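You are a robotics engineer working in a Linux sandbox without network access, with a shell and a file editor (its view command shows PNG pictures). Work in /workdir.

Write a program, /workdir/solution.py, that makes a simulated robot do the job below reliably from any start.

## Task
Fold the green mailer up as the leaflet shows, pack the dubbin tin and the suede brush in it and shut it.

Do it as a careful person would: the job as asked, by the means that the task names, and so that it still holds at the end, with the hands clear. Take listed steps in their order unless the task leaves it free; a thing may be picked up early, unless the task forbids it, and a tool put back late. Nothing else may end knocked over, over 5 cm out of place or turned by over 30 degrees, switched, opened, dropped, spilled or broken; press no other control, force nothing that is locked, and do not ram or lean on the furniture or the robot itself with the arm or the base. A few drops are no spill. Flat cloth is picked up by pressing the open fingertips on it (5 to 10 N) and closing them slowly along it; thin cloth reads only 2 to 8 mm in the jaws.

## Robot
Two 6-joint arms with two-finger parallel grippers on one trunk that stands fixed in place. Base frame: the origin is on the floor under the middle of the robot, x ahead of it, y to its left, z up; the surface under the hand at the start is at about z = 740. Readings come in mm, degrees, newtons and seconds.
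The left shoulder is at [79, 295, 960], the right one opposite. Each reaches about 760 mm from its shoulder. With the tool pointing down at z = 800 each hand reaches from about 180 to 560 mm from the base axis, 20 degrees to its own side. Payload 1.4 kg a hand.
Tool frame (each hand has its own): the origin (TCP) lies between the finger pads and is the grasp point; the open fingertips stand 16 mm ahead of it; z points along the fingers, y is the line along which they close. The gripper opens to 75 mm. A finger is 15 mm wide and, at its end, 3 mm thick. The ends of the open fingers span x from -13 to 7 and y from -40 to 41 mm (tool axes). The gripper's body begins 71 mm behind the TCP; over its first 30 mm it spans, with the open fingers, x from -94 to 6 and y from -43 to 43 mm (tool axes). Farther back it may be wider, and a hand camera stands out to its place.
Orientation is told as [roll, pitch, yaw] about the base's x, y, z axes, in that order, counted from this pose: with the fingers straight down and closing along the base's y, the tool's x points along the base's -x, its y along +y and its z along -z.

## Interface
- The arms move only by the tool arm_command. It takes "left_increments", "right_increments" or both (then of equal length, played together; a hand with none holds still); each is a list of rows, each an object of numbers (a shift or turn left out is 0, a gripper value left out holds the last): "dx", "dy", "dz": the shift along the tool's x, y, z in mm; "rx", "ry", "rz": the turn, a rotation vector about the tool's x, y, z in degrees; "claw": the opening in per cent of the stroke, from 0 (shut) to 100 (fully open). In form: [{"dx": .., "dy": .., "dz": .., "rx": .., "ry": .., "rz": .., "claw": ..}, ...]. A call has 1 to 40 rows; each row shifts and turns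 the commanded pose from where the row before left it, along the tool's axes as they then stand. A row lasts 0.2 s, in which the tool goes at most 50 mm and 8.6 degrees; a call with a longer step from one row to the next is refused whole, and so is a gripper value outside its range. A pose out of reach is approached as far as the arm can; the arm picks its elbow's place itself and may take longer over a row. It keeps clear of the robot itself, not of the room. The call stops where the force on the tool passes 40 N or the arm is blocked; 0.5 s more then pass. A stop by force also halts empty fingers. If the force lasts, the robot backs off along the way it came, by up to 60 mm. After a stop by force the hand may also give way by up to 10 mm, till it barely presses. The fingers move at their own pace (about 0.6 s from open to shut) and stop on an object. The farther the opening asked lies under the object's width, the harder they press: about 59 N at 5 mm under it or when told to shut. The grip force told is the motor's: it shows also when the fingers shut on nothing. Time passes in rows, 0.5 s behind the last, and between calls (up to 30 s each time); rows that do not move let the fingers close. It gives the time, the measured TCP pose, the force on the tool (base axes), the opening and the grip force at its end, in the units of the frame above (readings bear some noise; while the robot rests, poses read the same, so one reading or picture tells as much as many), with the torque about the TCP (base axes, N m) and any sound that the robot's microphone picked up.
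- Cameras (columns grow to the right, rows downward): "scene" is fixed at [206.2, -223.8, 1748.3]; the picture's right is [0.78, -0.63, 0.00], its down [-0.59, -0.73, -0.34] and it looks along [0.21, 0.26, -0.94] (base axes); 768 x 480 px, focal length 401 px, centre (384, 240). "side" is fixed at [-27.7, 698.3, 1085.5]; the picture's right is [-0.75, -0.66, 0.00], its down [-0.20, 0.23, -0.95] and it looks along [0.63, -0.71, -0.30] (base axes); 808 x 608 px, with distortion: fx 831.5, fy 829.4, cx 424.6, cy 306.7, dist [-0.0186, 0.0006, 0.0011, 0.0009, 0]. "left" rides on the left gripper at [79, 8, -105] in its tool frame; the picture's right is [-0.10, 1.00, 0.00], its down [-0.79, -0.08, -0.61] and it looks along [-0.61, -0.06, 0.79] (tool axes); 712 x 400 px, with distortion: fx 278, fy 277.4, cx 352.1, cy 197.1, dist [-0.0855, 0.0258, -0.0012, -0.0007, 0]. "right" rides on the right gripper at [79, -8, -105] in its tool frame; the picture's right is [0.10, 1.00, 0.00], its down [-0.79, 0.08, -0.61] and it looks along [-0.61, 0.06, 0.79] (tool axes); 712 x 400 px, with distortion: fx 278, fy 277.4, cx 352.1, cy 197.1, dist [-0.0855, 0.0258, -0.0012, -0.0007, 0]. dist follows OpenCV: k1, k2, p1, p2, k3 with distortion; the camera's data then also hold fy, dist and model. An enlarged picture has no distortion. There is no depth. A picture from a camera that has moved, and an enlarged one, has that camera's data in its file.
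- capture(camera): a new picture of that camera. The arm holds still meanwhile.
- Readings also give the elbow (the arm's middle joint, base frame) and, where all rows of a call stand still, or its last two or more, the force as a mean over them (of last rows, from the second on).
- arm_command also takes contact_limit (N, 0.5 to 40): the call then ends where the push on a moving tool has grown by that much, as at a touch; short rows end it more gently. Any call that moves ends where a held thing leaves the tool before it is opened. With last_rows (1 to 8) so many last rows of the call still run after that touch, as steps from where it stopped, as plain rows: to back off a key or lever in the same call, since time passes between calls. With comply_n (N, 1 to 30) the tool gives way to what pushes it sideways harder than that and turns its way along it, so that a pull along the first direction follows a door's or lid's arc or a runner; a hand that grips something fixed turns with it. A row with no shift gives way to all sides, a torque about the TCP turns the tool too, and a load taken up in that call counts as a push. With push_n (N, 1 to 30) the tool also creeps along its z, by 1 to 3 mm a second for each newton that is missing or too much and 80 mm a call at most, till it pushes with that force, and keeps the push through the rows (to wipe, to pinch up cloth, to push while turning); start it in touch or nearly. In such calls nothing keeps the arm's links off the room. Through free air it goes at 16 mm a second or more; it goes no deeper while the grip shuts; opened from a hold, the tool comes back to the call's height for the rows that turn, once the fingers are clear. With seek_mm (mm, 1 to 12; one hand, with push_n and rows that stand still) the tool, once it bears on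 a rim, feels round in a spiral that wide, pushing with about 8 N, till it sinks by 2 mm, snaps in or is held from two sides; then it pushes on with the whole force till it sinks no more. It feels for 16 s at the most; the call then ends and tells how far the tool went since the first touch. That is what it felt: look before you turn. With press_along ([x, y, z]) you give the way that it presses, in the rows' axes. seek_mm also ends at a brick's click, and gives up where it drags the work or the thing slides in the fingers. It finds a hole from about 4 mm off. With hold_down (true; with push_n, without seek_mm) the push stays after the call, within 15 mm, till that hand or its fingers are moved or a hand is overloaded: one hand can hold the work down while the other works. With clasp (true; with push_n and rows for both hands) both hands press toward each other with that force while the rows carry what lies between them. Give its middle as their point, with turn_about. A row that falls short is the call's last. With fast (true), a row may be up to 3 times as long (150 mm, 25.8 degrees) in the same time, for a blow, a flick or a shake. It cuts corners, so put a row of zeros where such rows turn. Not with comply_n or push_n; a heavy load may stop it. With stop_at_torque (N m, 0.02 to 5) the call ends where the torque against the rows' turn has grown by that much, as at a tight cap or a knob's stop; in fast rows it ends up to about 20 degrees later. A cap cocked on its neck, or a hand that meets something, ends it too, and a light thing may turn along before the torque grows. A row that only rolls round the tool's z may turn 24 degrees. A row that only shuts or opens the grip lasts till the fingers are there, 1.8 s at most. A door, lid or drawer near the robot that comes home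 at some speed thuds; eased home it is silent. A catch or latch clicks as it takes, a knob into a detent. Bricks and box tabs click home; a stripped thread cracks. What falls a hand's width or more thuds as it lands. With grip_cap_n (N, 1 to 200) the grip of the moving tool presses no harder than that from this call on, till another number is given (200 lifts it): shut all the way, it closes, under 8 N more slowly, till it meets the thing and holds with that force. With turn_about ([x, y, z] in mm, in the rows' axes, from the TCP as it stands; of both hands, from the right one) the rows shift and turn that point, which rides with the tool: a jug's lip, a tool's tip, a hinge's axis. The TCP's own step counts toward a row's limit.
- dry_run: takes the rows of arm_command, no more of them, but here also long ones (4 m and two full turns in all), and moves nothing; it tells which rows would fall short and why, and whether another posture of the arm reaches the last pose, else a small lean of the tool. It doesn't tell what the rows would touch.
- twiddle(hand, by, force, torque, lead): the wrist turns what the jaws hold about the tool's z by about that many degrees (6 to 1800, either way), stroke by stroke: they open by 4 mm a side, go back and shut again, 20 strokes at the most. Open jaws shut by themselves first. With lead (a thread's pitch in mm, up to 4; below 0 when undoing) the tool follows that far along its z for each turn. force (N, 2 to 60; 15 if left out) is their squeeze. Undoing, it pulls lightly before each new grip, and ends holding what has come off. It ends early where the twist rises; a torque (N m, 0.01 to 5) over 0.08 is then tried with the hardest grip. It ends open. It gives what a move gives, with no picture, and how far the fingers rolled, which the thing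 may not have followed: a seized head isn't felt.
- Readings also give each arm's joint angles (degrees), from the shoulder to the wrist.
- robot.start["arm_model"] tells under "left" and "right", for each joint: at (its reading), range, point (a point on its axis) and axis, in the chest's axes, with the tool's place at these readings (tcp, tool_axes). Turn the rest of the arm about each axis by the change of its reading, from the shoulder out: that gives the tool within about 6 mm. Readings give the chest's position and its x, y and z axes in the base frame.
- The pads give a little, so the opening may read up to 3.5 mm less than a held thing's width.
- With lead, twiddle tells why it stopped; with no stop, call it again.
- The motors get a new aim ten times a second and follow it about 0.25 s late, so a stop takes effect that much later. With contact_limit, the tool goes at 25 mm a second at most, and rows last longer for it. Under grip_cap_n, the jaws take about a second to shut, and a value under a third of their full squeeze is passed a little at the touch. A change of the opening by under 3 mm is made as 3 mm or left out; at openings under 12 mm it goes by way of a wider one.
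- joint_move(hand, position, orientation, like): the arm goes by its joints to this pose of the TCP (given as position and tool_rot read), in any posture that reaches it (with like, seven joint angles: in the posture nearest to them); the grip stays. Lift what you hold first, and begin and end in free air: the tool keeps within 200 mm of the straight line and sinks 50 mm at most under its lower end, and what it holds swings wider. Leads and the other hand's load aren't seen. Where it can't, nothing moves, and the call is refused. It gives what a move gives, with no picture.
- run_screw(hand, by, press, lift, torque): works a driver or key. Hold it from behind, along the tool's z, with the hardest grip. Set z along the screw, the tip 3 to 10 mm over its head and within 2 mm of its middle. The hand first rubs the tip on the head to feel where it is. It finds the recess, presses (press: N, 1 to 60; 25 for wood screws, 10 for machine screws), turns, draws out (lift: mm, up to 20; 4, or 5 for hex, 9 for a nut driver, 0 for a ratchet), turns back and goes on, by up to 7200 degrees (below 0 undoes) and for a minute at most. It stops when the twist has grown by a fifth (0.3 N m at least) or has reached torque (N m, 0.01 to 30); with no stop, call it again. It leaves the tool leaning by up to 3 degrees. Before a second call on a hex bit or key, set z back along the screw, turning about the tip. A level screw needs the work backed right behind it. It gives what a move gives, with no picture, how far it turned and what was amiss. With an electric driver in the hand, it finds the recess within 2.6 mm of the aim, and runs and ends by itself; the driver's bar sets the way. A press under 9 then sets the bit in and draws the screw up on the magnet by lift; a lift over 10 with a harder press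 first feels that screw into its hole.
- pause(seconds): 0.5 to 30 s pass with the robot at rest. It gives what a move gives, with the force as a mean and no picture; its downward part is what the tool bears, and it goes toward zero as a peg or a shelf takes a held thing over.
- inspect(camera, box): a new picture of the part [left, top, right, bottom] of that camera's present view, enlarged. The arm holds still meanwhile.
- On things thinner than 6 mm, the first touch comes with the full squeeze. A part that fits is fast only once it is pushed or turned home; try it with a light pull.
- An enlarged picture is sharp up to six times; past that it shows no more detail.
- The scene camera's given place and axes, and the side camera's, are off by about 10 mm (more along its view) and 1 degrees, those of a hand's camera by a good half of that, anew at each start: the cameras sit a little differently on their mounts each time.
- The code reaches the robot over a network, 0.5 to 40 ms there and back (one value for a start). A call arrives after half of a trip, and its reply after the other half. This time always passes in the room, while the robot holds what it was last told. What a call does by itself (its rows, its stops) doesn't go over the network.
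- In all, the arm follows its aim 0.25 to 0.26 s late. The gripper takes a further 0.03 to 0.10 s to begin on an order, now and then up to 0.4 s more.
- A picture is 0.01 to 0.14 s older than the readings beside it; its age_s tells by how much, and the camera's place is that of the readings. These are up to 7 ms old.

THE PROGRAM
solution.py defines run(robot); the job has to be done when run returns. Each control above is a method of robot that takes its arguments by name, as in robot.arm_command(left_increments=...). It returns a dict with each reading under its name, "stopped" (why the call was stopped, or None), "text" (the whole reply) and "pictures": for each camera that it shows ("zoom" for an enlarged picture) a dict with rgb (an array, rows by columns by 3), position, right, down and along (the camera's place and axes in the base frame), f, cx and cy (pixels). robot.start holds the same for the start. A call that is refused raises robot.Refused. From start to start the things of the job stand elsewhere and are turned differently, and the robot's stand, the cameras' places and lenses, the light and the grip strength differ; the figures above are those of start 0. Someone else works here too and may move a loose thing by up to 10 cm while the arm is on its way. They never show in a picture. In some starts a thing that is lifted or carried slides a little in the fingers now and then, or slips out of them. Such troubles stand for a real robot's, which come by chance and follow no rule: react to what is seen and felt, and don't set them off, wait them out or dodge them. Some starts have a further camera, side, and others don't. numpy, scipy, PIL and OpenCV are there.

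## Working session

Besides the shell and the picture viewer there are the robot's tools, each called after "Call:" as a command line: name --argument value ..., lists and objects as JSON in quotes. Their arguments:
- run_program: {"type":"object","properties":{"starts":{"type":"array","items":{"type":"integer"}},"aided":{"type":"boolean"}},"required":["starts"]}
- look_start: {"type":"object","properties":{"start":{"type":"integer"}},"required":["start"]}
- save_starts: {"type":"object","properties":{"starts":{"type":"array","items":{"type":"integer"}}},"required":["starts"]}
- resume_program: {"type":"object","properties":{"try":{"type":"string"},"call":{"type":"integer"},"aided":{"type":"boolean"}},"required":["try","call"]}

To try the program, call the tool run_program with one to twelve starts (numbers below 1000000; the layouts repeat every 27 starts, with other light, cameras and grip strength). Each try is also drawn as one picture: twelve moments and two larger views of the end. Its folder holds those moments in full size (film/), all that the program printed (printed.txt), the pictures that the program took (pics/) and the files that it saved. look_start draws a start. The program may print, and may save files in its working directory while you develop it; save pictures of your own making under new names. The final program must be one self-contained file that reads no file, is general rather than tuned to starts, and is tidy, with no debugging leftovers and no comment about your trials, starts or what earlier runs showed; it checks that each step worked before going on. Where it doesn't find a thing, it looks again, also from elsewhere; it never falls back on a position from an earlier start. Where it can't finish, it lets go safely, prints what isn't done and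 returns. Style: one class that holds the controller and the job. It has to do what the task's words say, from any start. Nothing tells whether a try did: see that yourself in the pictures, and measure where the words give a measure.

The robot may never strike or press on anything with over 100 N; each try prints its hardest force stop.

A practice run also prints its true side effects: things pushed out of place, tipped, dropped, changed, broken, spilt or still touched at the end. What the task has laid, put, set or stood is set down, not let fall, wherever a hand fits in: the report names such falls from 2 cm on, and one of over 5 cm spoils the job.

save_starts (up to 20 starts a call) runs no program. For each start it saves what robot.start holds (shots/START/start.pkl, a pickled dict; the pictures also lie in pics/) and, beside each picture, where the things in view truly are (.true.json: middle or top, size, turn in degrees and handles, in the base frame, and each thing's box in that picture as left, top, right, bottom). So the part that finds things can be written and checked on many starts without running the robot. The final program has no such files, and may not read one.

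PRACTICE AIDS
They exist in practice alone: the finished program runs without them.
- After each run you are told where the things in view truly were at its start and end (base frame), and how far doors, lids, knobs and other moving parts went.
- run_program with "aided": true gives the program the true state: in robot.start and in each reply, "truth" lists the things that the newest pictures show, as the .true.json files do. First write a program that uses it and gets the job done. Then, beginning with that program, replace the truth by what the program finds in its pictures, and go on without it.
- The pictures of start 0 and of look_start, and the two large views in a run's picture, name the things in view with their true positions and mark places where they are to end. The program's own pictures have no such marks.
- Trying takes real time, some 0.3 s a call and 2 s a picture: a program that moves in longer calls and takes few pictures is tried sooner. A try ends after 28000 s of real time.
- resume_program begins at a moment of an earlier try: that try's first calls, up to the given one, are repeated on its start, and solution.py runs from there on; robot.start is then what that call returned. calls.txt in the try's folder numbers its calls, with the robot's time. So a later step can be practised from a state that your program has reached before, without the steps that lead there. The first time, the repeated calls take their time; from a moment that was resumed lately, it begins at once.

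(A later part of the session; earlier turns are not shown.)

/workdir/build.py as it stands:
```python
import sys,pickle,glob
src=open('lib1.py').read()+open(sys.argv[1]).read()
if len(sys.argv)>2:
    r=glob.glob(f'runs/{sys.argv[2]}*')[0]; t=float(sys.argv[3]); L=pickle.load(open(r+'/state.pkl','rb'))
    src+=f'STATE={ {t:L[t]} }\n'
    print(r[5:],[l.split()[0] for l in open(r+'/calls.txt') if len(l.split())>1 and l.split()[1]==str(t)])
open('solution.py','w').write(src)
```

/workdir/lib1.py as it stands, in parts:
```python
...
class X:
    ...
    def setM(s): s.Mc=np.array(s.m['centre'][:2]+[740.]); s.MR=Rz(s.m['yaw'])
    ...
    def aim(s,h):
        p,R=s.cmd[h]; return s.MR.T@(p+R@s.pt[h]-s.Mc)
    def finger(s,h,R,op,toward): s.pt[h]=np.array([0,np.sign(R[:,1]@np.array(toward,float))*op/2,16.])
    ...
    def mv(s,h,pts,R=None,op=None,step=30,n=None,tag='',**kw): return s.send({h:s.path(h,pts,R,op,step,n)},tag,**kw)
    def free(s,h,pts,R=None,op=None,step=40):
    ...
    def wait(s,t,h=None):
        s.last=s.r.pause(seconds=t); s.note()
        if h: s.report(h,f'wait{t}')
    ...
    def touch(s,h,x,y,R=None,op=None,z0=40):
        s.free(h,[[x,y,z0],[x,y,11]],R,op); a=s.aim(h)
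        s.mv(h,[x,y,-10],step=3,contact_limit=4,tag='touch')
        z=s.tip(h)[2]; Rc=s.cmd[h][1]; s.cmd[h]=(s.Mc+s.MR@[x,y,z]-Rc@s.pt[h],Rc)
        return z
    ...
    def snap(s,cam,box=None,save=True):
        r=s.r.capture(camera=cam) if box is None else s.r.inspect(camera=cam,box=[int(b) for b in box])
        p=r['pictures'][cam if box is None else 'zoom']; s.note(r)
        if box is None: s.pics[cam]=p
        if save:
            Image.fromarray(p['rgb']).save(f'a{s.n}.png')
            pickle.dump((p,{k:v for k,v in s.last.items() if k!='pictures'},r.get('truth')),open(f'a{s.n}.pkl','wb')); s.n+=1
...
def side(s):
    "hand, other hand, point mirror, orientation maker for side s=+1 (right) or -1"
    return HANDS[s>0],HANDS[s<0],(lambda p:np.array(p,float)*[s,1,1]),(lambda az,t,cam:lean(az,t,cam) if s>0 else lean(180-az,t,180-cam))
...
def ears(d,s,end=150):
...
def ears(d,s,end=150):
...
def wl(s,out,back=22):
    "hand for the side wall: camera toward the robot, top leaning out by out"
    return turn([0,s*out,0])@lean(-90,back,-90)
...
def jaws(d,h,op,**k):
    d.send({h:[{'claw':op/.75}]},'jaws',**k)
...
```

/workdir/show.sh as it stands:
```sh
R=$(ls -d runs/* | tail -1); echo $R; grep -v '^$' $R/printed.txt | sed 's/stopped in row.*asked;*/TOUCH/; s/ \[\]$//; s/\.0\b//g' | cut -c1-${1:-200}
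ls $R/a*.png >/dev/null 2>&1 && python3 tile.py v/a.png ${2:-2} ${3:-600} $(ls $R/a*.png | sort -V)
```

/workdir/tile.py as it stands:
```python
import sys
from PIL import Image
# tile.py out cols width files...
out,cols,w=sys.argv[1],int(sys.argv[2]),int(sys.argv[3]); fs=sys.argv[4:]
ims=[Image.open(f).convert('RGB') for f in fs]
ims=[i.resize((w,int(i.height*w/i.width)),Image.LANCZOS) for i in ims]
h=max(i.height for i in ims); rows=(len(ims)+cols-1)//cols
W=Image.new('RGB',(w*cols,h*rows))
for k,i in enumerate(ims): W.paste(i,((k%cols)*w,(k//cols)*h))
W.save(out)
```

Call:
resume_program --try "039_start1" --call 152 --aided true

```text
start 1: the program ran to its end; ended at 284 s after 28 calls; force stops 2, the hardest at 49 N; side effects: care box is still touched; picture: runs/040_start1/film.png
truly, at the start (base frame, mm): green mailer middle [440.0, 87.0, 741.0], turned -177.0 degrees; dubbin tin middle [496.0, 318.0, 750.0], turned -97.0 degrees; green mailer inside top [440.0, 83.0, 743.0], turned -177.0 degrees; suede brush middle [582.0, -161.0, 752.0], turned -90.0 degrees; boot stud middle [458.0, -550.0, 870.0], turned -90.0 degrees; scrap tray middle [410.0, -415.0, 752.0], turned -90.0 degrees; worn stud middle [502.0, -550.0, 866.0], turned -90.0 degrees; green mailer tuck flap middle [453.0, -140.0, 741.0], turned to -0.0 degrees (shut 90.0, open 0.0); green mailer right lid wing middle [355.0, -74.0, 741.0], turned to 0.0 degrees (shut 90.0, open 0.0); green mailer right front ear middle [328.0, 157.0, 741.0], turned to -0.0 degrees (shut 90.0, open 0.0); green mailer lid middle [449.0, -67.0, 741.0], turned to -0.0 degrees (shut 90.0, open 0.0)
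truly, at the end (base frame, mm): green mailer middle [436.0, 0.0, 741.0], turned -89.0 degrees; dubbin tin middle [496.0, 318.0, 750.0], turned -97.0 degrees; green mailer inside top [440.0, 0.0, 743.0], turned -89.0 degrees; suede brush middle [582.0, -161.0, 752.0], turned -90.0 degrees; green mailer right inner wall middle [439.0, -101.0, 809.0], turned to 45.3 degrees (shut 90.0, open 0.0); green mailer left outer wall middle [433.0, 113.0, 742.0], turned to 0.7 degrees (shut 90.0, open 0.0); green mailer left front ear middle [370.0, 106.0, 763.0], turned to -4.3 degrees (shut 90.0, open 0.0); green mailer front wall middle [374.0, -2.0, 764.0], turned to 69.9 degrees (shut 90.0, open 0.0); green mailer right wall top middle [439.0, -115.0, 786.0], turned to 24.4 degrees (shut 90.0, open 0.0); green mailer left back ear middle [496.0, 110.0, 763.0], turned to -1.2 degrees (shut 90.0, open 0.0); green mailer back wall middle [499.0, 2.0, 764.0], turned to 68.6 degrees (shut 90.0, open 0.0); green mailer left wall top middle [432.0, 141.0, 742.0], turned to -0.0 degrees (shut 90.0, open 0.0); green mailer right front ear middle [398.0, -85.0, 771.0], turned to 92.5 degrees (shut 90.0, open 0.0); green mailer right back ear middle [479.0, -87.0, 771.0], turned to 83.3 degrees (shut 90.0, open 0.0); green mailer right outer wall middle [439.0, -102.0, 762.0], turned to 57.4 degrees (shut 90.0, open 0.0); green mailer right lid wing middle [531.0, -92.0, 836.0], turned to -0.0 degrees (shut 90.0, open 0.0)
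truly, parts that move: green mailer tuck flap turns from 90 (shut) to 0 (open) degrees: -0 at the start, -0 to -0 on the way, -0 at the end; green mailer right lid wing turns from 90 (shut) to 0 (open) degrees: 0 at the start, 0 to 0 on the way, -0 at the end; green mailer right front ear turns from 90 (shut) to 0 (open) degrees: -0 at the start, -0 to 145.6 on the way, 92.5 at the end; green mailer lid turns from 90 (shut) to 0 (open) degrees: -0 at the start, -2.5 to -0 on the way, -2.5 at the end; green mailer left outer wall turns from 90 (shut) to 0 (open) degrees: 0.7 at the start, 0.7 to 0.7 on the way, 0.7 at the end; green mailer left front ear turns from 90 (shut) to 0 (open) degrees: -4.3 at the start, -4.3 to -4.3 on the way, -4.3 at the end; green mailer front wall turns from 90 (shut) to 0 (open) degrees: 71.7 at the start, 68.4 to 71.7 on the way, 69.9 at the end; green mailer left back ear turns from 90 (shut) to 0 (open) degrees: -1.2 at the start, -1.2 to -1.2 on the way, -1.2 at the end
```

```bash
cd /workdir; sh show.sh 200 3 450
```

```text
runs/040_start1
restored
[249.1] in r at 157 -2 10 e(1 2 -1) F(2 0 1) op0 | F=72 B=73 lfe=-4 lbe=-1 LO=1 RO=4 RT=24 RI=16 lid=-2 rfe=92 rbe=82 M=(436,0,741,-89,0)  other -3 -2 20
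[250.4] up r at 147 2 32.3 e(-2 -2 5) F(2 1 -3) op0 | RO=17 RT=29 RI=17  other -3 -2 19
[251.7] up r at 119 4 55.3 e(1 -4 2) F(2 -1 -1) op0 | RO=54 RT=28 RI=16  other -2 -1 20
[253] up r at 81 3 63.6 e(2 -3 -2) F(3 -1 2) op0 | RO=91 RT=26 rfe=94 rbe=94  other -3 -2 19
[261.1] rel r at 173 4 51.8 e(2 -4 -2) F(-1 -0 0) op0 | RO=52 RT=19 RI=14 rfe=92 rbe=82  other -4 -2 21
[261.8]  r at 154 0 56.4 e(6 -0 -1) F(0 -0 -1) op0 |   other -2 -2 20
[262.9] jaws r at 156 -0 55.2 e(4 0 -0) F(-0 -1 -2) op46 |   other -3 -2 20
[263.9] pre r at 162 -2 37 e(3 2 -0) F(1 -1 2) op46 |   other -2 -1 19
[265.6] a r at 120 -2 37 e(-0 2 0) F(2 -3 3) op46 | RO=92 RT=23 rfe=95 rbe=96  other -2 -1 20
[266.9] b r at 91 -0 37.5 e(-2 0 -1) F(3 -3 3) op46 | F=71 B=70 RO=103 RT=40 RI=21 rfe=146 rbe=144  other -2 -2 19
[268.2] c r at 80 6 41.4 e(9 -6 -5) F(1 -1 3) op43 | F=69 B=68 RO=101 RT=54 RI=28 rfe=132 rbe=129  other -3 -2 21
[269.4] d r at 78 6 42.1 e(11 -6 -10) F(4 -5 21) op36 | RO=102 RT=44 RI=55 rfe=130 rbe=125  other -2 -2 19
[271.1] e r at 77 2 35.8 e(12 -2 -16) F(6 -8 35) op34 | F=68 RT=42 RI=58  other -4 -3 20
[272.1] f r at 71 7 44.6 e(18 -7 -32) F(4 -4 19) op34 | RO=101 rfe=129 rbe=124 stopped i stops so far: 1, the hardest at 46 N other -3 -2 8
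[273.9] pinch r at 61 9 44.4 e(24 -9 -31) F(2 -4 11) op38 | RT=39 RI=62 rfe=128 rbe=125 stopped i stops so far: 2, the hardest at 49 N
[276.6] wait2 r at 61 9 44.7 e(-0 0 -0) F(4 -3 11) op36 | F=69 RO=100 RT=29 RI=73 rfe=127 rbe=123  stops so far: 2, the hardest at 49 N
[282.7] open r at 62 8 44.4 e(-1 0 0) F(4 -3 13) op35 | F=70 B=69 RT=24 RI=81 rfe=126 rbe=122  stops so far: 2, the hardest at 49 N
[283.9] up r at 64 8 103.2 e(-3 0 11) F(-0 -1 -2) op31 | RO=58 RI=45 rfe=92 rbe=83  stops so far: 2, the hardest at 49 N
END F=70 B=69 lfe=-4 lbe=-1 LO=1 RO=57 RT=24 RI=45 lid=-2 rfe=92 rbe=83 M=(436,0,741,-89,0)
```

View /workdir/v/a.png

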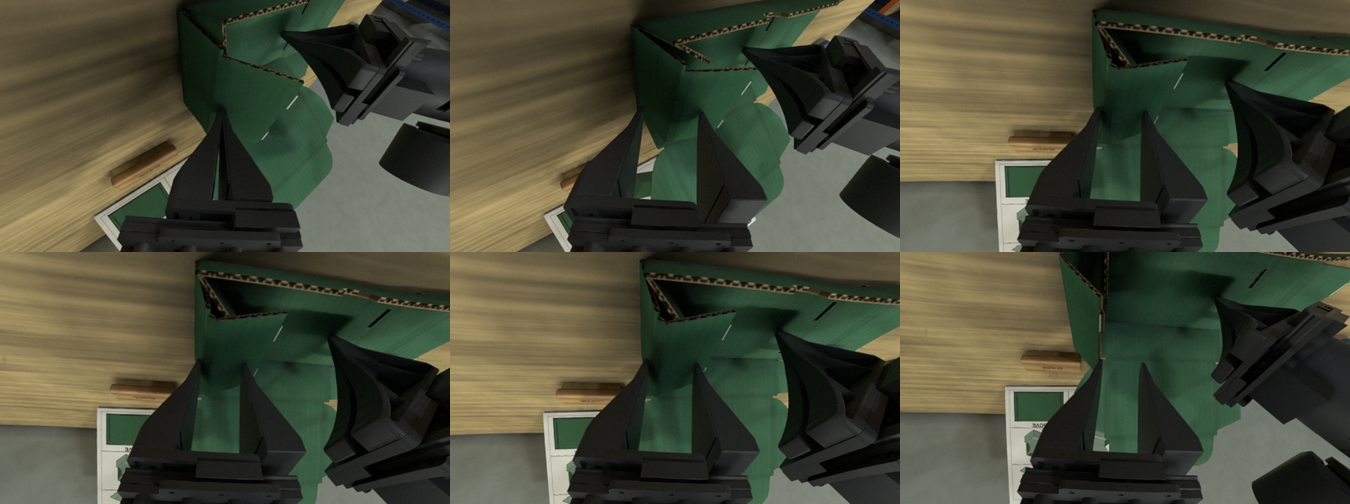

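```bash
cd /workdir
cat >> lib1.py <<'E'
def wall1(d,s):
    h,o,P,L=side(s); R=wl(s,8); d.finger(h,R,75,(s,0,0))
    d.free(h,[P([198,0,120]),P([198,0,50])],R,75); d.snap(h,save=False); d.setM()
    z=d.touch(h,s*198,0,R,75); pre=16
    d.mv(h,[P([198,0,z-1]),P([189.8-pre,0,z-1])],[R,wl(s,12)],step=5,tag='load')
    d.mv(h,[P([172,0,z+12]),P([166,0,z+25]),P([154,0,z+34]),P([136,0,z+34])],step=6,tag='lift')
    d.mv(h,[P([114,0,z+27])],step=6,tag='lift')
    d.mv(h,[P([160,0,38]),P([205,0,45]),P([215,0,60])],tag='off'); jaws(d,h,0); return z
def wall2(d,s,z):
    h,o,P,L=side(s); d.pt[h]=TIP
    d.free(h,[P([205,0,40]),P([190,0,12])],wl(s,52),0)
    W=lambda a,r:P([88.2+r*np.cos(np.radians(a)),0,z+1+r*np.sin(np.radians(a))])
    d.mv(h,[W(4,80),W(5,66)],step=10,tag='in')
    d.mv(h,[W(17,64),W(32,62)],step=10,tag='up')
    d.mv(h,[W(50,61),W(65,60)],wl(s,45),step=10,tag='up')
    d.mv(h,[W(80,59),W(96,58)],step=10,tag='up'); d.snap(h); d.wait(6)
    d.mv(h,[P([130,0,66]),P([165,0,80])],tag='rel'); jaws(d,h,62)
def wall3(d,s,z):
    h,o,P,L=side(s); d.pt[h]=TIP; R=wl(s,3)
    def go(x,z,op,tag,**k): d.mv(h,P([x,0,z]),R,op,step=6,tag=tag,**k)
    d.free(h,P([160,0,80]),R)
    go(112,76,62,'a'); go(94,62,62,'b'); go(88,46,62,'c'); d.snap(h)
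    go(87,36,50,'d'); d.snap(h); go(86,24,38,'e'); go(85,15,26,'f'); d.snap(h)
    d.mv(h,P([85,0,15]),op=0,n=6,grip_cap_n=25,tag='pinch'); d.snap(h); d.wait(2,h)
    jaws(d,h,30); d.mv(h,d.aim(h)+[0,0,70],tag='up'); d.snap(h)
E
cat > e5.py <<'E'
def go(d):
    d.snap('left',save=False); d.setM()
    z=wall1(d,1); wall2(d,1,z); wall3(d,1,z)
E
python3 build.py e5.py 037 222.2
```

```text
037_start1 ['138', '139', '140']
```

Call:
resume_program --try "037_start1" --call 139 --aided true

```text
start 1: the program ran to its end; ended at 280 s after 39 calls; force stops 0; side effects: care box is still touched; picture: runs/041_start1/film.png
truly, at the start (base frame, mm): green mailer middle [440.0, 87.0, 741.0], turned -177.0 degrees; dubbin tin middle [496.0, 318.0, 750.0], turned -97.0 degrees; green mailer inside top [440.0, 83.0, 743.0], turned -177.0 degrees; suede brush middle [582.0, -161.0, 752.0], turned -90.0 degrees; boot stud middle [458.0, -550.0, 870.0], turned -90.0 degrees; scrap tray middle [410.0, -415.0, 752.0], turned -90.0 degrees; worn stud middle [502.0, -550.0, 866.0], turned -90.0 degrees; green mailer tuck flap middle [453.0, -140.0, 741.0], turned to -0.0 degrees (shut 90.0, open 0.0); green mailer right lid wing middle [355.0, -74.0, 741.0], turned to 0.0 degrees (shut 90.0, open 0.0); green mailer right front ear middle [328.0, 157.0, 741.0], turned to -0.0 degrees (shut 90.0, open 0.0); green mailer lid middle [449.0, -67.0, 741.0], turned to -0.0 degrees (shut 90.0, open 0.0)
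truly, at the end (base frame, mm): green mailer middle [436.0, -2.0, 741.0], turned -89.0 degrees; dubbin tin middle [496.0, 318.0, 750.0], turned -97.0 degrees; green mailer inside top [440.0, -2.0, 743.0], turned -89.0 degrees; suede brush middle [582.0, -161.0, 752.0], turned -90.0 degrees; green mailer right inner wall middle [438.0, -107.0, 803.0], turned to 67.1 degrees (shut 90.0, open 0.0); green mailer left outer wall middle [433.0, 111.0, 742.0], turned to 1.0 degrees (shut 90.0, open 0.0); green mailer right wall top middle [439.0, -123.0, 783.0], turned to 15.1 degrees (shut 90.0, open 0.0); green mailer right front ear middle [400.0, -88.0, 770.0], turned to 88.7 degrees (shut 90.0, open 0.0); green mailer right outer wall middle [438.0, -106.0, 761.0], turned to 50.7 degrees (shut 90.0, open 0.0); green mailer right back ear middle [475.0, -89.0, 770.0], turned to 82.0 degrees (shut 90.0, open 0.0); green mailer left front ear middle [372.0, 105.0, 763.0], turned to -4.3 degrees (shut 90.0, open 0.0); green mailer front wall middle [376.0, -3.0, 765.0], turned to 74.5 degrees (shut 90.0, open 0.0); green mailer left back ear middle [493.0, 108.0, 764.0], turned to -1.2 degrees (shut 90.0, open 0.0); green mailer back wall middle [496.0, 0.0, 765.0], turned to 75.0 degrees (shut 90.0, open 0.0); green mailer left wall top middle [432.0, 139.0, 742.0], turned to -0.0 degrees (shut 90.0, open 0.0); green mailer right lid wing middle [520.0, -94.0, 840.0], turned to -0.0 degrees (shut 90.0, open 0.0)
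truly, parts that move: green mailer tuck flap turns from 90 (shut) to 0 (open) degrees: -0 at the start, -0 to -0 on the way, -0 at the end; green mailer right lid wing turns from 90 (shut) to 0 (open) degrees: 0 at the start, 0 to 0 on the way, -0 at the end; green mailer right front ear turns from 90 (shut) to 0 (open) degrees: -0 at the start, -0 to 93.2 on the way, 88.7 at the end; green mailer lid turns from 90 (shut) to 0 (open) degrees: -0 at the start, -0 to -0 on the way, -0 at the end; green mailer left outer wall turns from 90 (shut) to 0 (open) degrees: 0.7 at the start, 0.7 to 1 on the way, 1 at the end; green mailer left front ear turns from 90 (shut) to 0 (open) degrees: -4.3 at the start, -4.3 to -4.3 on the way, -4.3 at the end; green mailer front wall turns from 90 (shut) to 0 (open) degrees: 71.7 at the start, 71.7 to 74.5 on the way, 74.5 at the end; green mailer left back ear turns from 90 (shut) to 0 (open) degrees: -1.2 at the start, -1.2 to -1.2 on the way, -1.2 at the end
```

```bash
cd /workdir; sh show.sh 200 3 450
```

```text
runs/041_start1
restored
resync right [ 3.2 -2.6  3.2] [ 0.5 -0.8  0.9]
[230.5] touch r at 196 -0 3.1 e(2 0 -13) F(-2 0 5) op75 | F=72 B=73 lfe=-4 rfe=92 lbe=-1 rbe=82 LO=1 M=(436,0,741,-89,0) stopped i other -3 -2 22
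[232.2] load r at 185 -1 2.9 e(-12 1 -1) F(4 0 6) op75 |   other -3 -1 20
[235.3] lift r at 169 -1 38 e(-33 1 -1) F(12 -4 7) op75 | RT=20 RI=26  other -4 -3 21
[236.7] lift r at 127 -1 29.9 e(-13 1 0) F(5 -2 1) op75 | RO=4 RT=28 RI=90  other -3 -2 21
[238.2] off r at 212 3 58.3 e(3 -3 2) F(0 1 -1) op75 | RO=1 RT=11 RI=43  other -4 -1 20
[243.5] jaws r at 212 0 58.8 e(3 -0 1) F(0 0 -1) op0 |   other -2 -2 20
[248.1] in r at 150 -4 9.4 e(4 4 0) F(-0 0 -0) op0 |   other -3 -1 20
[249.4] up r at 142 -1 31.4 e(-1 1 6) F(4 1 -2) op0 | RO=21 RT=15 RI=50  other -3 -2 20
[250.7] up r at 114 5 56.8 e(-0 -5 2) F(4 -0 2) op0 | RO=48 RT=21 RI=71  other -2 -2 19
[252.1] up r at 78 5 65.8 e(4 -5 -4) F(2 -1 3) op0 | rbe=88 RO=87 RT=19 RI=63  other -1 -2 20
[260.1] rel r at 163 5 76.3 e(2 -5 4) F(-0 0 -1) op0 | rbe=82 RO=49 RT=11 RI=44  other -3 -3 21
[261.2] jaws r at 163 2 76.6 e(2 -2 3) F(-1 -0 -2) op62 |   other -3 -1 20
[266.6] a r at 108 2 76 e(4 -2 -0) F(1 -2 2) op62 | rbe=83 RO=73 RT=14 RI=58  other -3 -2 20
[267.9] b r at 92 1 62.5 e(2 -1 -1) F(0 -3 2) op62 | rbe=87 RO=82 RT=19 RI=75  other -3 -2 19
[269] c r at 85 1 48.4 e(3 -1 -2) F(1 -0 4) op62 | rfe=93 rbe=93 RO=91 RT=24 RI=90  other -3 -1 18
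[270.1] d r at 81 2 38 e(6 -2 -2) F(-0 -2 3) op50 | rfe=89 rbe=89 RO=88 RI=107  other -4 -2 21
[271.7] e r at 74 5 27 e(12 -5 -3) F(-2 -0 5) op38 | RO=90 RT=23 RI=115  other -3 -3 20
[272.7] f r at 73 5 24.1 e(12 -5 -9) F(1 -5 18) op32 | RT=26 RI=116  other -3 -2 19
[275.1] pinch r at 74 5 23.4 e(11 -5 -8) F(1 -5 20) op29 | F=73 B=74 RO=89 RT=30 RI=115  other -3 -1 20
[277.8] wait2 r at 75 5 23.3 e(10 -5 -8) F(2 -6 20) op28 | F=74 B=75 RT=32 RI=114  other -3 -3 21
[279.1] jaws r at 73 6 19.7 e(12 -6 -5) F(0 -3 7) op32 | RT=31 RI=115 M=(436,-1,741,-89,0)  other -3 -2 22
[280.4] up r at 83 2 79.7 e(2 -2 5) F(-0 -0 -2) op30 | rbe=82 RO=51 RT=15 RI=67 M=(436,-2,741,-89,0) stopped i other -4 -3 21
END F=74 B=75 lfe=-4 rfe=89 lbe=-1 rbe=82 LO=1 RO=51 RT=15 RI=67 M=(436,-2,741,-89,0)
```

View /workdir/v/a.png

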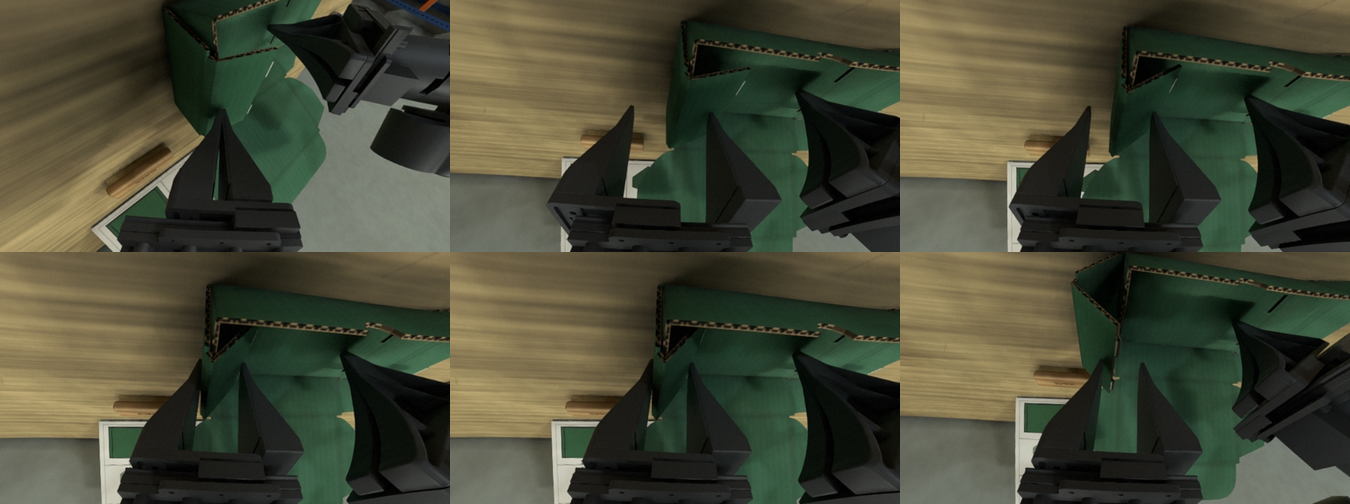

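```bash
cd /workdir
cat >> lib1.py <<'E'
def wall1(d,s):
    h,o,P,L=side(s); R=wl(s,8); d.finger(h,R,75,(s,0,0))
    d.free(h,[P([198,0,120]),P([198,0,50])],R,75); d.snap(h,save=False); d.setM()
    z=d.touch(h,s*198,0,R,75); pre=15
    d.mv(h,[P([198,0,z-1]),P([189.8-pre,0,z-1])],[R,wl(s,12)],step=5,tag='load')
    d.mv(h,[P([174,0,z+12]),P([169,0,z+25]),P([160,0,z+36]),P([148,0,z+43])],step=6,tag='lift')
    d.mv(h,[P([180,0,45]),P([215,0,50])],tag='off'); jaws(d,h,0); return z
def wall2(d,s,z):
    h,o,P,L=side(s); d.pt[h]=TIP
    d.free(h,[P([215,0,40])],wl(s,52),0); z=d.touch(h,s*205,0)
    W=lambda a,r:P([88.2+r*np.cos(np.radians(a)),0,z+1+r*np.sin(np.radians(a))])
    d.mv(h,[P([200,0,z+1]),P([160,0,z+1]),P([152,0,z+9])],step=10,tag='in')
    d.mv(h,[P([138,0,z+19])],step=6,tag='pre')
    d.mv(h,[P([120,0,z+23])],step=6,tag='pre'); d.wait(3)
    d.mv(h,[P([150,0,z+18]),P([165,0,z+10])],step=10,tag='back')
    d.mv(h,[W(6,66),W(17,64),W(32,63)],step=10,tag='up')
    d.mv(h,[W(50,63),W(65,62)],wl(s,45),step=10,tag='up')
    d.mv(h,[W(80,60),W(96,58)],step=10,tag='up'); d.snap(h); d.wait(6)
    d.mv(h,[P([130,0,66]),P([165,0,80])],tag='rel'); jaws(d,h,62)
E
python3 build.py e5.py 037 222.2
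```

```text
037_start1 ['138', '139', '140']
```

Call:
resume_program --try "037_start1" --call 139 --aided true

```text
start 1: the program ran to its end; ended at 290 s after 45 calls; force stops 0; side effects: care box is still touched; care box right inner is still touched; picture: runs/042_start1/film.png
truly, at the start (base frame, mm): green mailer middle [440.0, 87.0, 741.0], turned -177.0 degrees; dubbin tin middle [496.0, 318.0, 750.0], turned -97.0 degrees; green mailer inside top [440.0, 83.0, 743.0], turned -177.0 degrees; suede brush middle [582.0, -161.0, 752.0], turned -90.0 degrees; boot stud middle [458.0, -550.0, 870.0], turned -90.0 degrees; scrap tray middle [410.0, -415.0, 752.0], turned -90.0 degrees; worn stud middle [502.0, -550.0, 866.0], turned -90.0 degrees; green mailer tuck flap middle [453.0, -140.0, 741.0], turned to -0.0 degrees (shut 90.0, open 0.0); green mailer right lid wing middle [355.0, -74.0, 741.0], turned to 0.0 degrees (shut 90.0, open 0.0); green mailer right front ear middle [328.0, 157.0, 741.0], turned to -0.0 degrees (shut 90.0, open 0.0); green mailer lid middle [449.0, -67.0, 741.0], turned to -0.0 degrees (shut 90.0, open 0.0)
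truly, at the end (base frame, mm): green mailer middle [437.0, 3.0, 741.0], turned -88.0 degrees; dubbin tin middle [496.0, 318.0, 750.0], turned -97.0 degrees; green mailer inside top [441.0, 3.0, 743.0], turned -88.0 degrees; suede brush middle [582.0, -161.0, 752.0], turned -90.0 degrees; green mailer right inner wall middle [440.0, -100.0, 817.0], turned to 6.0 degrees (shut 90.0, open 0.0); green mailer right wall top middle [440.0, -104.0, 790.0], turned to 25.1 degrees (shut 90.0, open 0.0); green mailer left outer wall middle [433.0, 116.0, 742.0], turned to 0.6 degrees (shut 90.0, open 0.0); green mailer right outer wall middle [440.0, -95.0, 764.0], turned to 67.5 degrees (shut 90.0, open 0.0); green mailer right front ear middle [401.0, -86.0, 771.0], turned to 81.8 degrees (shut 90.0, open 0.0); green mailer right back ear middle [478.0, -84.0, 770.0], turned to 82.0 degrees (shut 90.0, open 0.0); green mailer front wall middle [376.0, 1.0, 765.0], turned to 72.0 degrees (shut 90.0, open 0.0); green mailer left front ear middle [371.0, 109.0, 763.0], turned to -4.3 degrees (shut 90.0, open 0.0); green mailer left back ear middle [494.0, 113.0, 764.0], turned to -1.2 degrees (shut 90.0, open 0.0); green mailer back wall middle [498.0, 5.0, 765.0], turned to 73.0 degrees (shut 90.0, open 0.0); green mailer left wall top middle [433.0, 144.0, 742.0], turned to -0.0 degrees (shut 90.0, open 0.0); green mailer right lid wing middle [525.0, -89.0, 839.0], turned to -0.0 degrees (shut 90.0, open 0.0)
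truly, parts that move: green mailer tuck flap turns from 90 (shut) to 0 (open) degrees: -0 at the start, -0 to -0 on the way, -0 at the end; green mailer right lid wing turns from 90 (shut) to 0 (open) degrees: 0 at the start, 0 to 0 on the way, -0 at the end; green mailer right front ear turns from 90 (shut) to 0 (open) degrees: -0 at the start, -0 to 95.9 on the way, 81.8 at the end; green mailer lid turns from 90 (shut) to 0 (open) degrees: -0 at the start, -2.5 to -0 on the way, -2.5 at the end; green mailer left outer wall turns from 90 (shut) to 0 (open) degrees: 0.7 at the start, 0.6 to 0.7 on the way, 0.6 at the end; green mailer left front ear turns from 90 (shut) to 0 (open) degrees: -4.3 at the start, -4.3 to -4.3 on the way, -4.3 at the end; green mailer front wall turns from 90 (shut) to 0 (open) degrees: 71.7 at the start, 71.7 to 72 on the way, 72 at the end; green mailer left back ear turns from 90 (shut) to 0 (open) degrees: -1.2 at the start, -1.2 to -1.2 on the way, -1.2 at the end
```

```bash
cd /workdir; sh show.sh 200 3 450
```

```text
runs/042_start1
restored
resync right [ 3.2 -2.6  3.2] [ 0.5 -0.8  0.9]
[230.5] touch r at 196 -0 3.1 e(2 0 -13) F(-2 0 5) op75 | F=72 B=73 lfe=-4 rfe=92 lbe=-1 rbe=82 LO=1 M=(436,0,741,-89,0) stopped i other -3 -2 22
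[232.3] load r at 186 -1 3 e(-11 1 -1) F(5 -3 2) op75 |   other -3 -1 21
[235.2] lift r at 163 -1 43.4 e(-15 1 3) F(4 0 1) op75 | RO=5 RT=32 RI=19  other -3 -2 20
[236.6] off r at 214 -0 48.5 e(1 0 2) F(-0 2 -1) op75 | RO=0 RT=12 RI=5  other -4 -2 20
[241.7] jaws r at 214 -0 48.6 e(1 0 1) F(-0 0 0) op0 |   other -4 -1 19
[248] touch r at 201 -2 5.1 e(4 2 -15) F(1 0 -1) op0 | lid=-2 stopped i other -4 -1 20
[250.1] in r at 151 5 12 e(1 -5 2) F(3 3 -1) op0 | RO=5 RT=29 RI=16  other -3 -3 21
[251.2] pre r at 141 4 18.5 e(-3 -4 6) F(6 0 -1) op0 | RO=13 RT=30 RI=15  other -2 -3 19
[252.6] pre r at 127 5 17.2 e(-7 -5 11) F(6 1 0) op0 | RO=22 RT=31 RI=10 M=(437,3,741,-88,0)  other -3 -3 22
[257.8] back r at 164 3 15.3 e(1 -3 -0) F(0 -1 1) op0 | RO=12 RT=18 RI=6  other -3 -1 19
[259.5] up r at 141 -0 36.3 e(1 0 3) F(0 2 -2) op0 | RO=26 RT=23 RI=8  other -2 -2 20
[260.9] up r at 112 1 60.7 e(3 -1 2) F(1 -0 -1) op0 | RO=60 RT=24  other -3 -1 20
[262.2] up r at 81 -2 61.9 e(1 2 2) F(3 -3 1) op0 | rfe=94 rbe=94 RO=92 RT=23 RI=7  other -2 -1 19
[270.2] rel r at 164 4 76.4 e(1 -4 4) F(-0 -0 -1) op0 | rfe=92 rbe=82 RO=52 RT=17 RI=6  other -4 -2 20
[271.3] jaws r at 164 0 76.1 e(1 -0 4) F(1 1 -2) op62 |   other -3 -1 20
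[276.7] a r at 108 2 76.9 e(4 -2 -1) F(1 -2 -1) op62 | RO=51  other -4 -2 20
[278] b r at 93 -3 60.7 e(1 3 1) F(2 -2 1) op62 | RO=53  other -2 -3 20
[279.1] c r at 87 -2 45.3 e(1 2 1) F(1 -2 0) op62 | RO=56 RT=18 RI=7  other -2 -2 20
[280.2] d r at 86 -0 36.5 e(1 0 -1) F(1 -0 1) op50 | RO=59 RT=19  other -2 -1 20
[281.6] e r at 93 -1 25.6 e(-7 1 -2) F(3 0 7) op38 | RO=54 RT=27 RI=9  other -3 -2 20
[282.6] f r at 105 -0 16.6 e(-20 0 -2) F(6 -2 15) op29 | rfe=70 RO=40 RT=46 RI=8  other -3 -1 20
[284.5] pinch r at 104 -0 19.6 e(-19 0 -5) F(8 -4 22) op22 | RO=46 RT=47 RI=2  other -4 -3 21
[287.2] wait2 r at 104 -0 19.6 e(-19 0 -5) F(9 -4 22) op22 |   other -3 -2 20
[288.8] jaws r at 105 -1 16 e(-20 1 -1) F(7 -0 10) op30 | rfe=72 RO=39 RI=8  other -4 -2 21
[290.1] up r at 83 3 75.6 e(2 -3 9) F(-0 -0 -1) op30 | rfe=82 RO=68 RT=25 RI=6 stopped i other -3 -2 21
END F=72 B=73 lfe=-4 rfe=82 lbe=-1 rbe=82 LO=1 RO=68 RT=25 RI=6 lid=-2 M=(437,3,741,-88,0)
```

View /workdir/v/a.png

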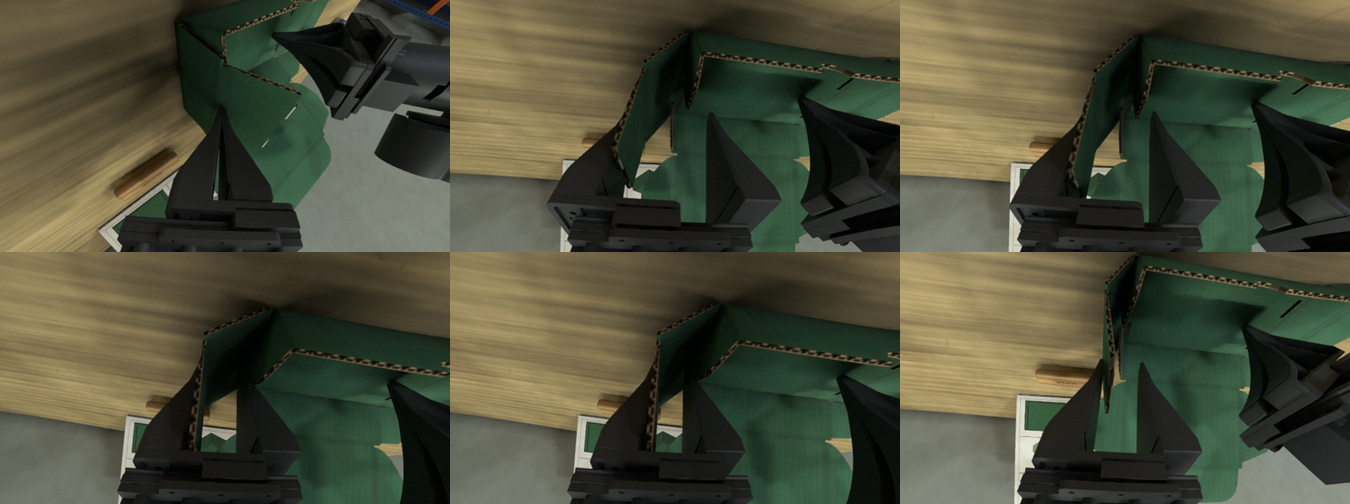

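```bash
cd /workdir
cat >> lib1.py <<'E'
def wall1(d,s):
    h,o,P,L=side(s); R=wl(s,8); d.finger(h,R,75,(s,0,0))
    d.free(h,[P([198,0,120]),P([198,0,50])],R,75); d.snap(h,save=False); d.setM()
    z=d.touch(h,s*198,0,R,75); pre=15
    d.mv(h,[P([198,0,z-1]),P([189.8-pre,0,z-1])],[R,wl(s,12)],step=5,tag='load')
    d.mv(h,[P([174,0,z+12]),P([169,0,z+25]),P([160,0,z+36]),P([148,0,z+42])],step=6,tag='lift')
    d.mv(h,[P([132,0,z+42])],step=6,tag='pre')
    d.mv(h,[P([122,0,z+38]),P([108,0,z+33])],step=6,tag='pre'); d.wait(3)
    d.mv(h,[P([180,0,45]),P([205,0,50])],tag='off'); jaws(d,h,0); return z
def wall2(d,s,z):
    h,o,P,L=side(s); d.pt[h]=TIP
    d.free(h,[P([205,0,40]),P([190,0,12])],wl(s,52),0)
    W=lambda a,r:P([88.2+r*np.cos(np.radians(a)),0,z+1+r*np.sin(np.radians(a))])
    d.mv(h,[W(4,80),W(5,64)],step=10,tag='in')
    d.mv(h,[W(17,62),W(32,61)],step=10,tag='up')
    d.mv(h,[W(50,60),W(65,60)],wl(s,45),step=10,tag='up')
    d.mv(h,[W(80,59),W(96,58)],step=10,tag='up'); d.snap(h); d.wait(6)
    d.mv(h,[P([130,0,66]),P([185,0,80])],tag='rel'); jaws(d,h,62)
def wall3(d,s,z):
    h,o,P,L=side(s); d.pt[h]=TIP; R=wl(s,3)
    def go(x,z,op,tag,**k): d.mv(h,P([x,0,z]),R,op,step=6,tag=tag,**k)
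    d.free(h,P([180,0,76]),R)
    go(112,74,62,'a'); go(94,62,62,'b'); go(88,46,62,'c'); d.snap(h)
    go(87,36,50,'d'); d.snap(h); go(86,26,38,'e'); go(85,19,26,'f'); d.snap(h)
    d.mv(h,P([85,0,18]),op=0,n=6,grip_cap_n=25,tag='pinch'); d.snap(h); d.wait(2,h)
    jaws(d,h,30); d.mv(h,d.aim(h)+[0,0,70],tag='up'); d.snap(h)
E
python3 build.py e5.py 037 222.2
```

```text
037_start1 ['138', '139', '140']
```

Call:
resume_program --try "037_start1" --call 139 --aided true

```text
start 1: the program ran to its end; ended at 286 s after 41 calls; force stops 0; side effects: care box is still touched; picture: runs/043_start1/film.png
truly, at the start (base frame, mm): green mailer middle [440.0, 87.0, 741.0], turned -177.0 degrees; dubbin tin middle [496.0, 318.0, 750.0], turned -97.0 degrees; green mailer inside top [440.0, 83.0, 743.0], turned -177.0 degrees; suede brush middle [582.0, -161.0, 752.0], turned -90.0 degrees; boot stud middle [458.0, -550.0, 870.0], turned -90.0 degrees; scrap tray middle [410.0, -415.0, 752.0], turned -90.0 degrees; worn stud middle [502.0, -550.0, 866.0], turned -90.0 degrees; green mailer tuck flap middle [453.0, -140.0, 741.0], turned to -0.0 degrees (shut 90.0, open 0.0); green mailer right lid wing middle [355.0, -74.0, 741.0], turned to 0.0 degrees (shut 90.0, open 0.0); green mailer right front ear middle [328.0, 157.0, 741.0], turned to -0.0 degrees (shut 90.0, open 0.0); green mailer lid middle [449.0, -67.0, 741.0], turned to -0.0 degrees (shut 90.0, open 0.0)
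truly, at the end (base frame, mm): green mailer middle [436.0, 0.0, 741.0], turned -89.0 degrees; dubbin tin middle [496.0, 318.0, 750.0], turned -97.0 degrees; green mailer inside top [440.0, 0.0, 743.0], turned -89.0 degrees; suede brush middle [582.0, -161.0, 752.0], turned -90.0 degrees; green mailer left outer wall middle [433.0, 113.0, 742.0], turned to 0.7 degrees (shut 90.0, open 0.0); green mailer right front ear middle [399.0, -88.0, 771.0], turned to 86.1 degrees (shut 90.0, open 0.0); green mailer right back ear middle [477.0, -87.0, 771.0], turned to 82.0 degrees (shut 90.0, open 0.0); green mailer left front ear middle [371.0, 106.0, 763.0], turned to -4.3 degrees (shut 90.0, open 0.0); green mailer front wall middle [375.0, -2.0, 764.0], turned to 71.3 degrees (shut 90.0, open 0.0); green mailer left back ear middle [494.0, 109.0, 763.0], turned to -1.2 degrees (shut 90.0, open 0.0); green mailer back wall middle [497.0, 1.0, 765.0], turned to 72.0 degrees (shut 90.0, open 0.0); green mailer left wall top middle [432.0, 141.0, 742.0], turned to -0.0 degrees (shut 90.0, open 0.0); green mailer right inner wall middle [439.0, -150.0, 770.0], turned to 5.6 degrees (shut 90.0, open 0.0); green mailer right lid wing middle [525.0, -93.0, 838.0], turned to -0.0 degrees (shut 90.0, open 0.0); green mailer right outer wall middle [439.0, -113.0, 742.0], turned to 0.0 degrees (shut 90.0, open 0.0); green mailer right wall top middle [439.0, -139.0, 745.0], turned to 62.1 degrees (shut 90.0, open 0.0)
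truly, parts that move: green mailer tuck flap turns from 90 (shut) to 0 (open) degrees: -0 at the start, -0 to -0 on the way, -0 at the end; green mailer right lid wing turns from 90 (shut) to 0 (open) degrees: 0 at the start, 0 to 0 on the way, -0 at the end; green mailer right front ear turns from 90 (shut) to 0 (open) degrees: -0 at the start, -0 to 92.4 on the way, 86.1 at the end; green mailer lid turns from 90 (shut) to 0 (open) degrees: -0 at the start, -0 to -0 on the way, -0 at the end; green mailer left outer wall turns from 90 (shut) to 0 (open) degrees: 0.7 at the start, 0.7 to 0.7 on the way, 0.7 at the end; green mailer left front ear turns from 90 (shut) to 0 (open) degrees: -4.3 at the start, -4.3 to -4.3 on the way, -4.3 at the end; green mailer front wall turns from 90 (shut) to 0 (open) degrees: 71.7 at the start, 71.3 to 71.7 on the way, 71.3 at the end; green mailer left back ear turns from 90 (shut) to 0 (open) degrees: -1.2 at the start, -1.2 to -1.2 on the way, -1.2 at the end
```

```bash
cd /workdir; sh show.sh 200 3 450
```

```text
runs/043_start1
restored
resync right [ 3.2 -2.6  3.2] [ 0.5 -0.8  0.9]
[230.5] touch r at 196 -0 3.1 e(2 0 -13) F(-2 0 5) op75 | F=72 B=73 lfe=-4 rfe=92 lbe=-1 rbe=82 LO=1 M=(436,0,741,-89,0) stopped i other -3 -2 22
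[232.3] load r at 186 -1 3 e(-11 1 -1) F(5 -3 2) op75 |   other -3 -1 21
[235.2] lift r at 163 -1 42.7 e(-15 1 2) F(5 -1 1) op75 | RO=5 RT=32 RI=20  other -3 -2 20
[236.4] pre r at 139 -0 44.5 e(-7 0 1) F(4 -3 1) op75 | RO=8 RT=57 RI=18  other -4 -1 20
[237.9] pre r at 112 0 35.9 e(-4 -0 0) F(4 -2 1) op75 | RO=4 RT=110 RI=16  other -4 -1 20
[242.7] off r at 203 -0 50.1 e(2 0 -0) F(0 1 -2) op75 | RO=0 RT=62 RI=7  other -4 -3 22
[247.8] jaws r at 204 -2 49.4 e(1 2 1) F(-0 1 -2) op0 |   other -3 -4 21
[252.4] in r at 149 -2 11.1 e(3 2 -1) F(1 0 1) op0 |   other -2 -2 19
[253.7] up r at 140 4 34 e(0 -4 2) F(1 2 -2) op0 | RO=7 RT=77  other -2 -1 20
[255.1] up r at 111 4 56.2 e(2 -4 2) F(1 0 -1) op0 | RO=8 RT=104 RI=11  other -4 -1 19
[256.4] up r at 79 -1 61 e(3 1 1) F(0 -1 2) op0 | RO=0 RT=62 RI=6  other -2 -1 20
[264.4] rel r at 183 5 79.2 e(2 -5 1) F(1 1 -1) op0 |   other -4 -1 21
[265.5] jaws r at 183 1 79.6 e(2 -1 0) F(-1 1 -2) op62 |   other -3 -1 20
[271.7] a r at 107 3 75 e(5 -3 -1) F(1 -2 -0) op62 |   other -3 -1 20
[273] b r at 92 -1 62.4 e(2 1 -0) F(2 -3 1) op62 |   other -3 -2 20
[274.1] c r at 86 -1 46.7 e(2 1 -1) F(1 -1 0) op62 |   other -3 -1 20
[275.2] d r at 86 -1 35.7 e(1 1 0) F(2 -2 2) op50 |   other -3 -2 20
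[276.4] e r at 85 1 27.2 e(1 -1 -1) F(0 0 2) op38 |   other -3 -2 20
[277.8] f r at 83 1 19.3 e(2 -1 -0) F(-0 1 1) op26 |   other -3 -2 20
[280.7] pinch r at 82 2 19.4 e(3 -2 -1) F(1 -1 7) op0 | B=72 rfe=86 rbe=89  other -4 -2 21
[283.4] wait2 r at 82 2 19.4 e(3 -2 -1) F(1 -1 6) op0 |   other -4 -2 21
[284.5] jaws r at 82 2 18.1 e(3 -2 -0) F(1 -1 1) op30 | F=71 rbe=82  other -3 -3 19
[285.7] up r at 81 3 83.2 e(4 -3 5) F(0 0 -1) op30 |   other -3 -3 20
END F=71 B=72 lfe=-4 rfe=86 lbe=-1 rbe=82 LO=1 RT=62 RI=6 M=(436,0,741,-89,0)
```

View /workdir/v/a.png

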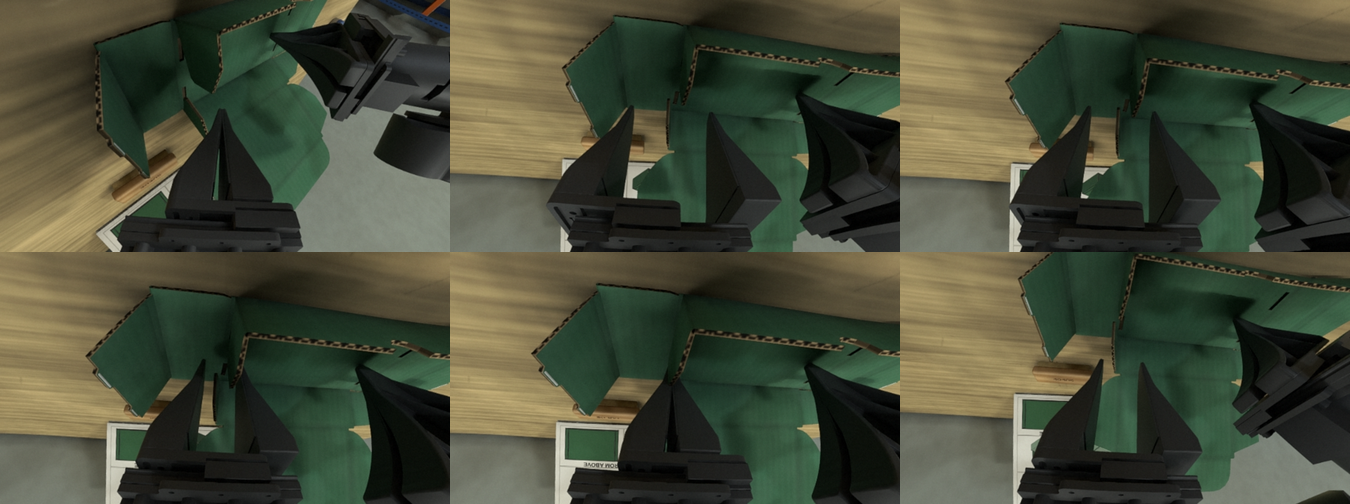

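```bash
cd /workdir
cat >> lib1.py <<'E'
def wall2(d,s,z):
    h,o,P,L=side(s); d.pt[h]=TIP; e=lambda a:np.array([np.cos(np.radians(a)),0,np.sin(np.radians(a))])
    W=lambda a,b,r=20:P(np.array([88.2,0,z])+49.1*e(a)+r*e(b))
    jaws(d,h,44); d.free(h,[W(0,76,85),W(0,76,55)],wl(s,14)); d.mv(h,W(0,76),tag='down')
    d.mv(h,W(0,76),op=0,n=6,grip_cap_n=10,tag='grip')
    for A in (((15,80),(30,88)),((45,96),(60,104)),((75,112),(90,118))):
        d.mv(h,[W(a,b) for a,b in A],[wl(s,90-b) for a,b in A],step=8,tag='up')
    d.snap(h); d.wait(6); jaws(d,h,30)
    d.mv(h,[W(80,110,45),W(70,100,80)],wl(s,0),tag='rel'); jaws(d,h,62); d.mv(h,P([180,0,120]))
E
cat > e5.py <<'E'
def go(d):
    d.snap('right',save=False); d.setM(); z=3.1; d.pt['right']=TIP; d.mv('right',[175,0,90])
    wall2(d,1,z); wall3(d,1,z)
E
python3 build.py e5.py 043 242.7
```

```text
043_start1 ['152']
```

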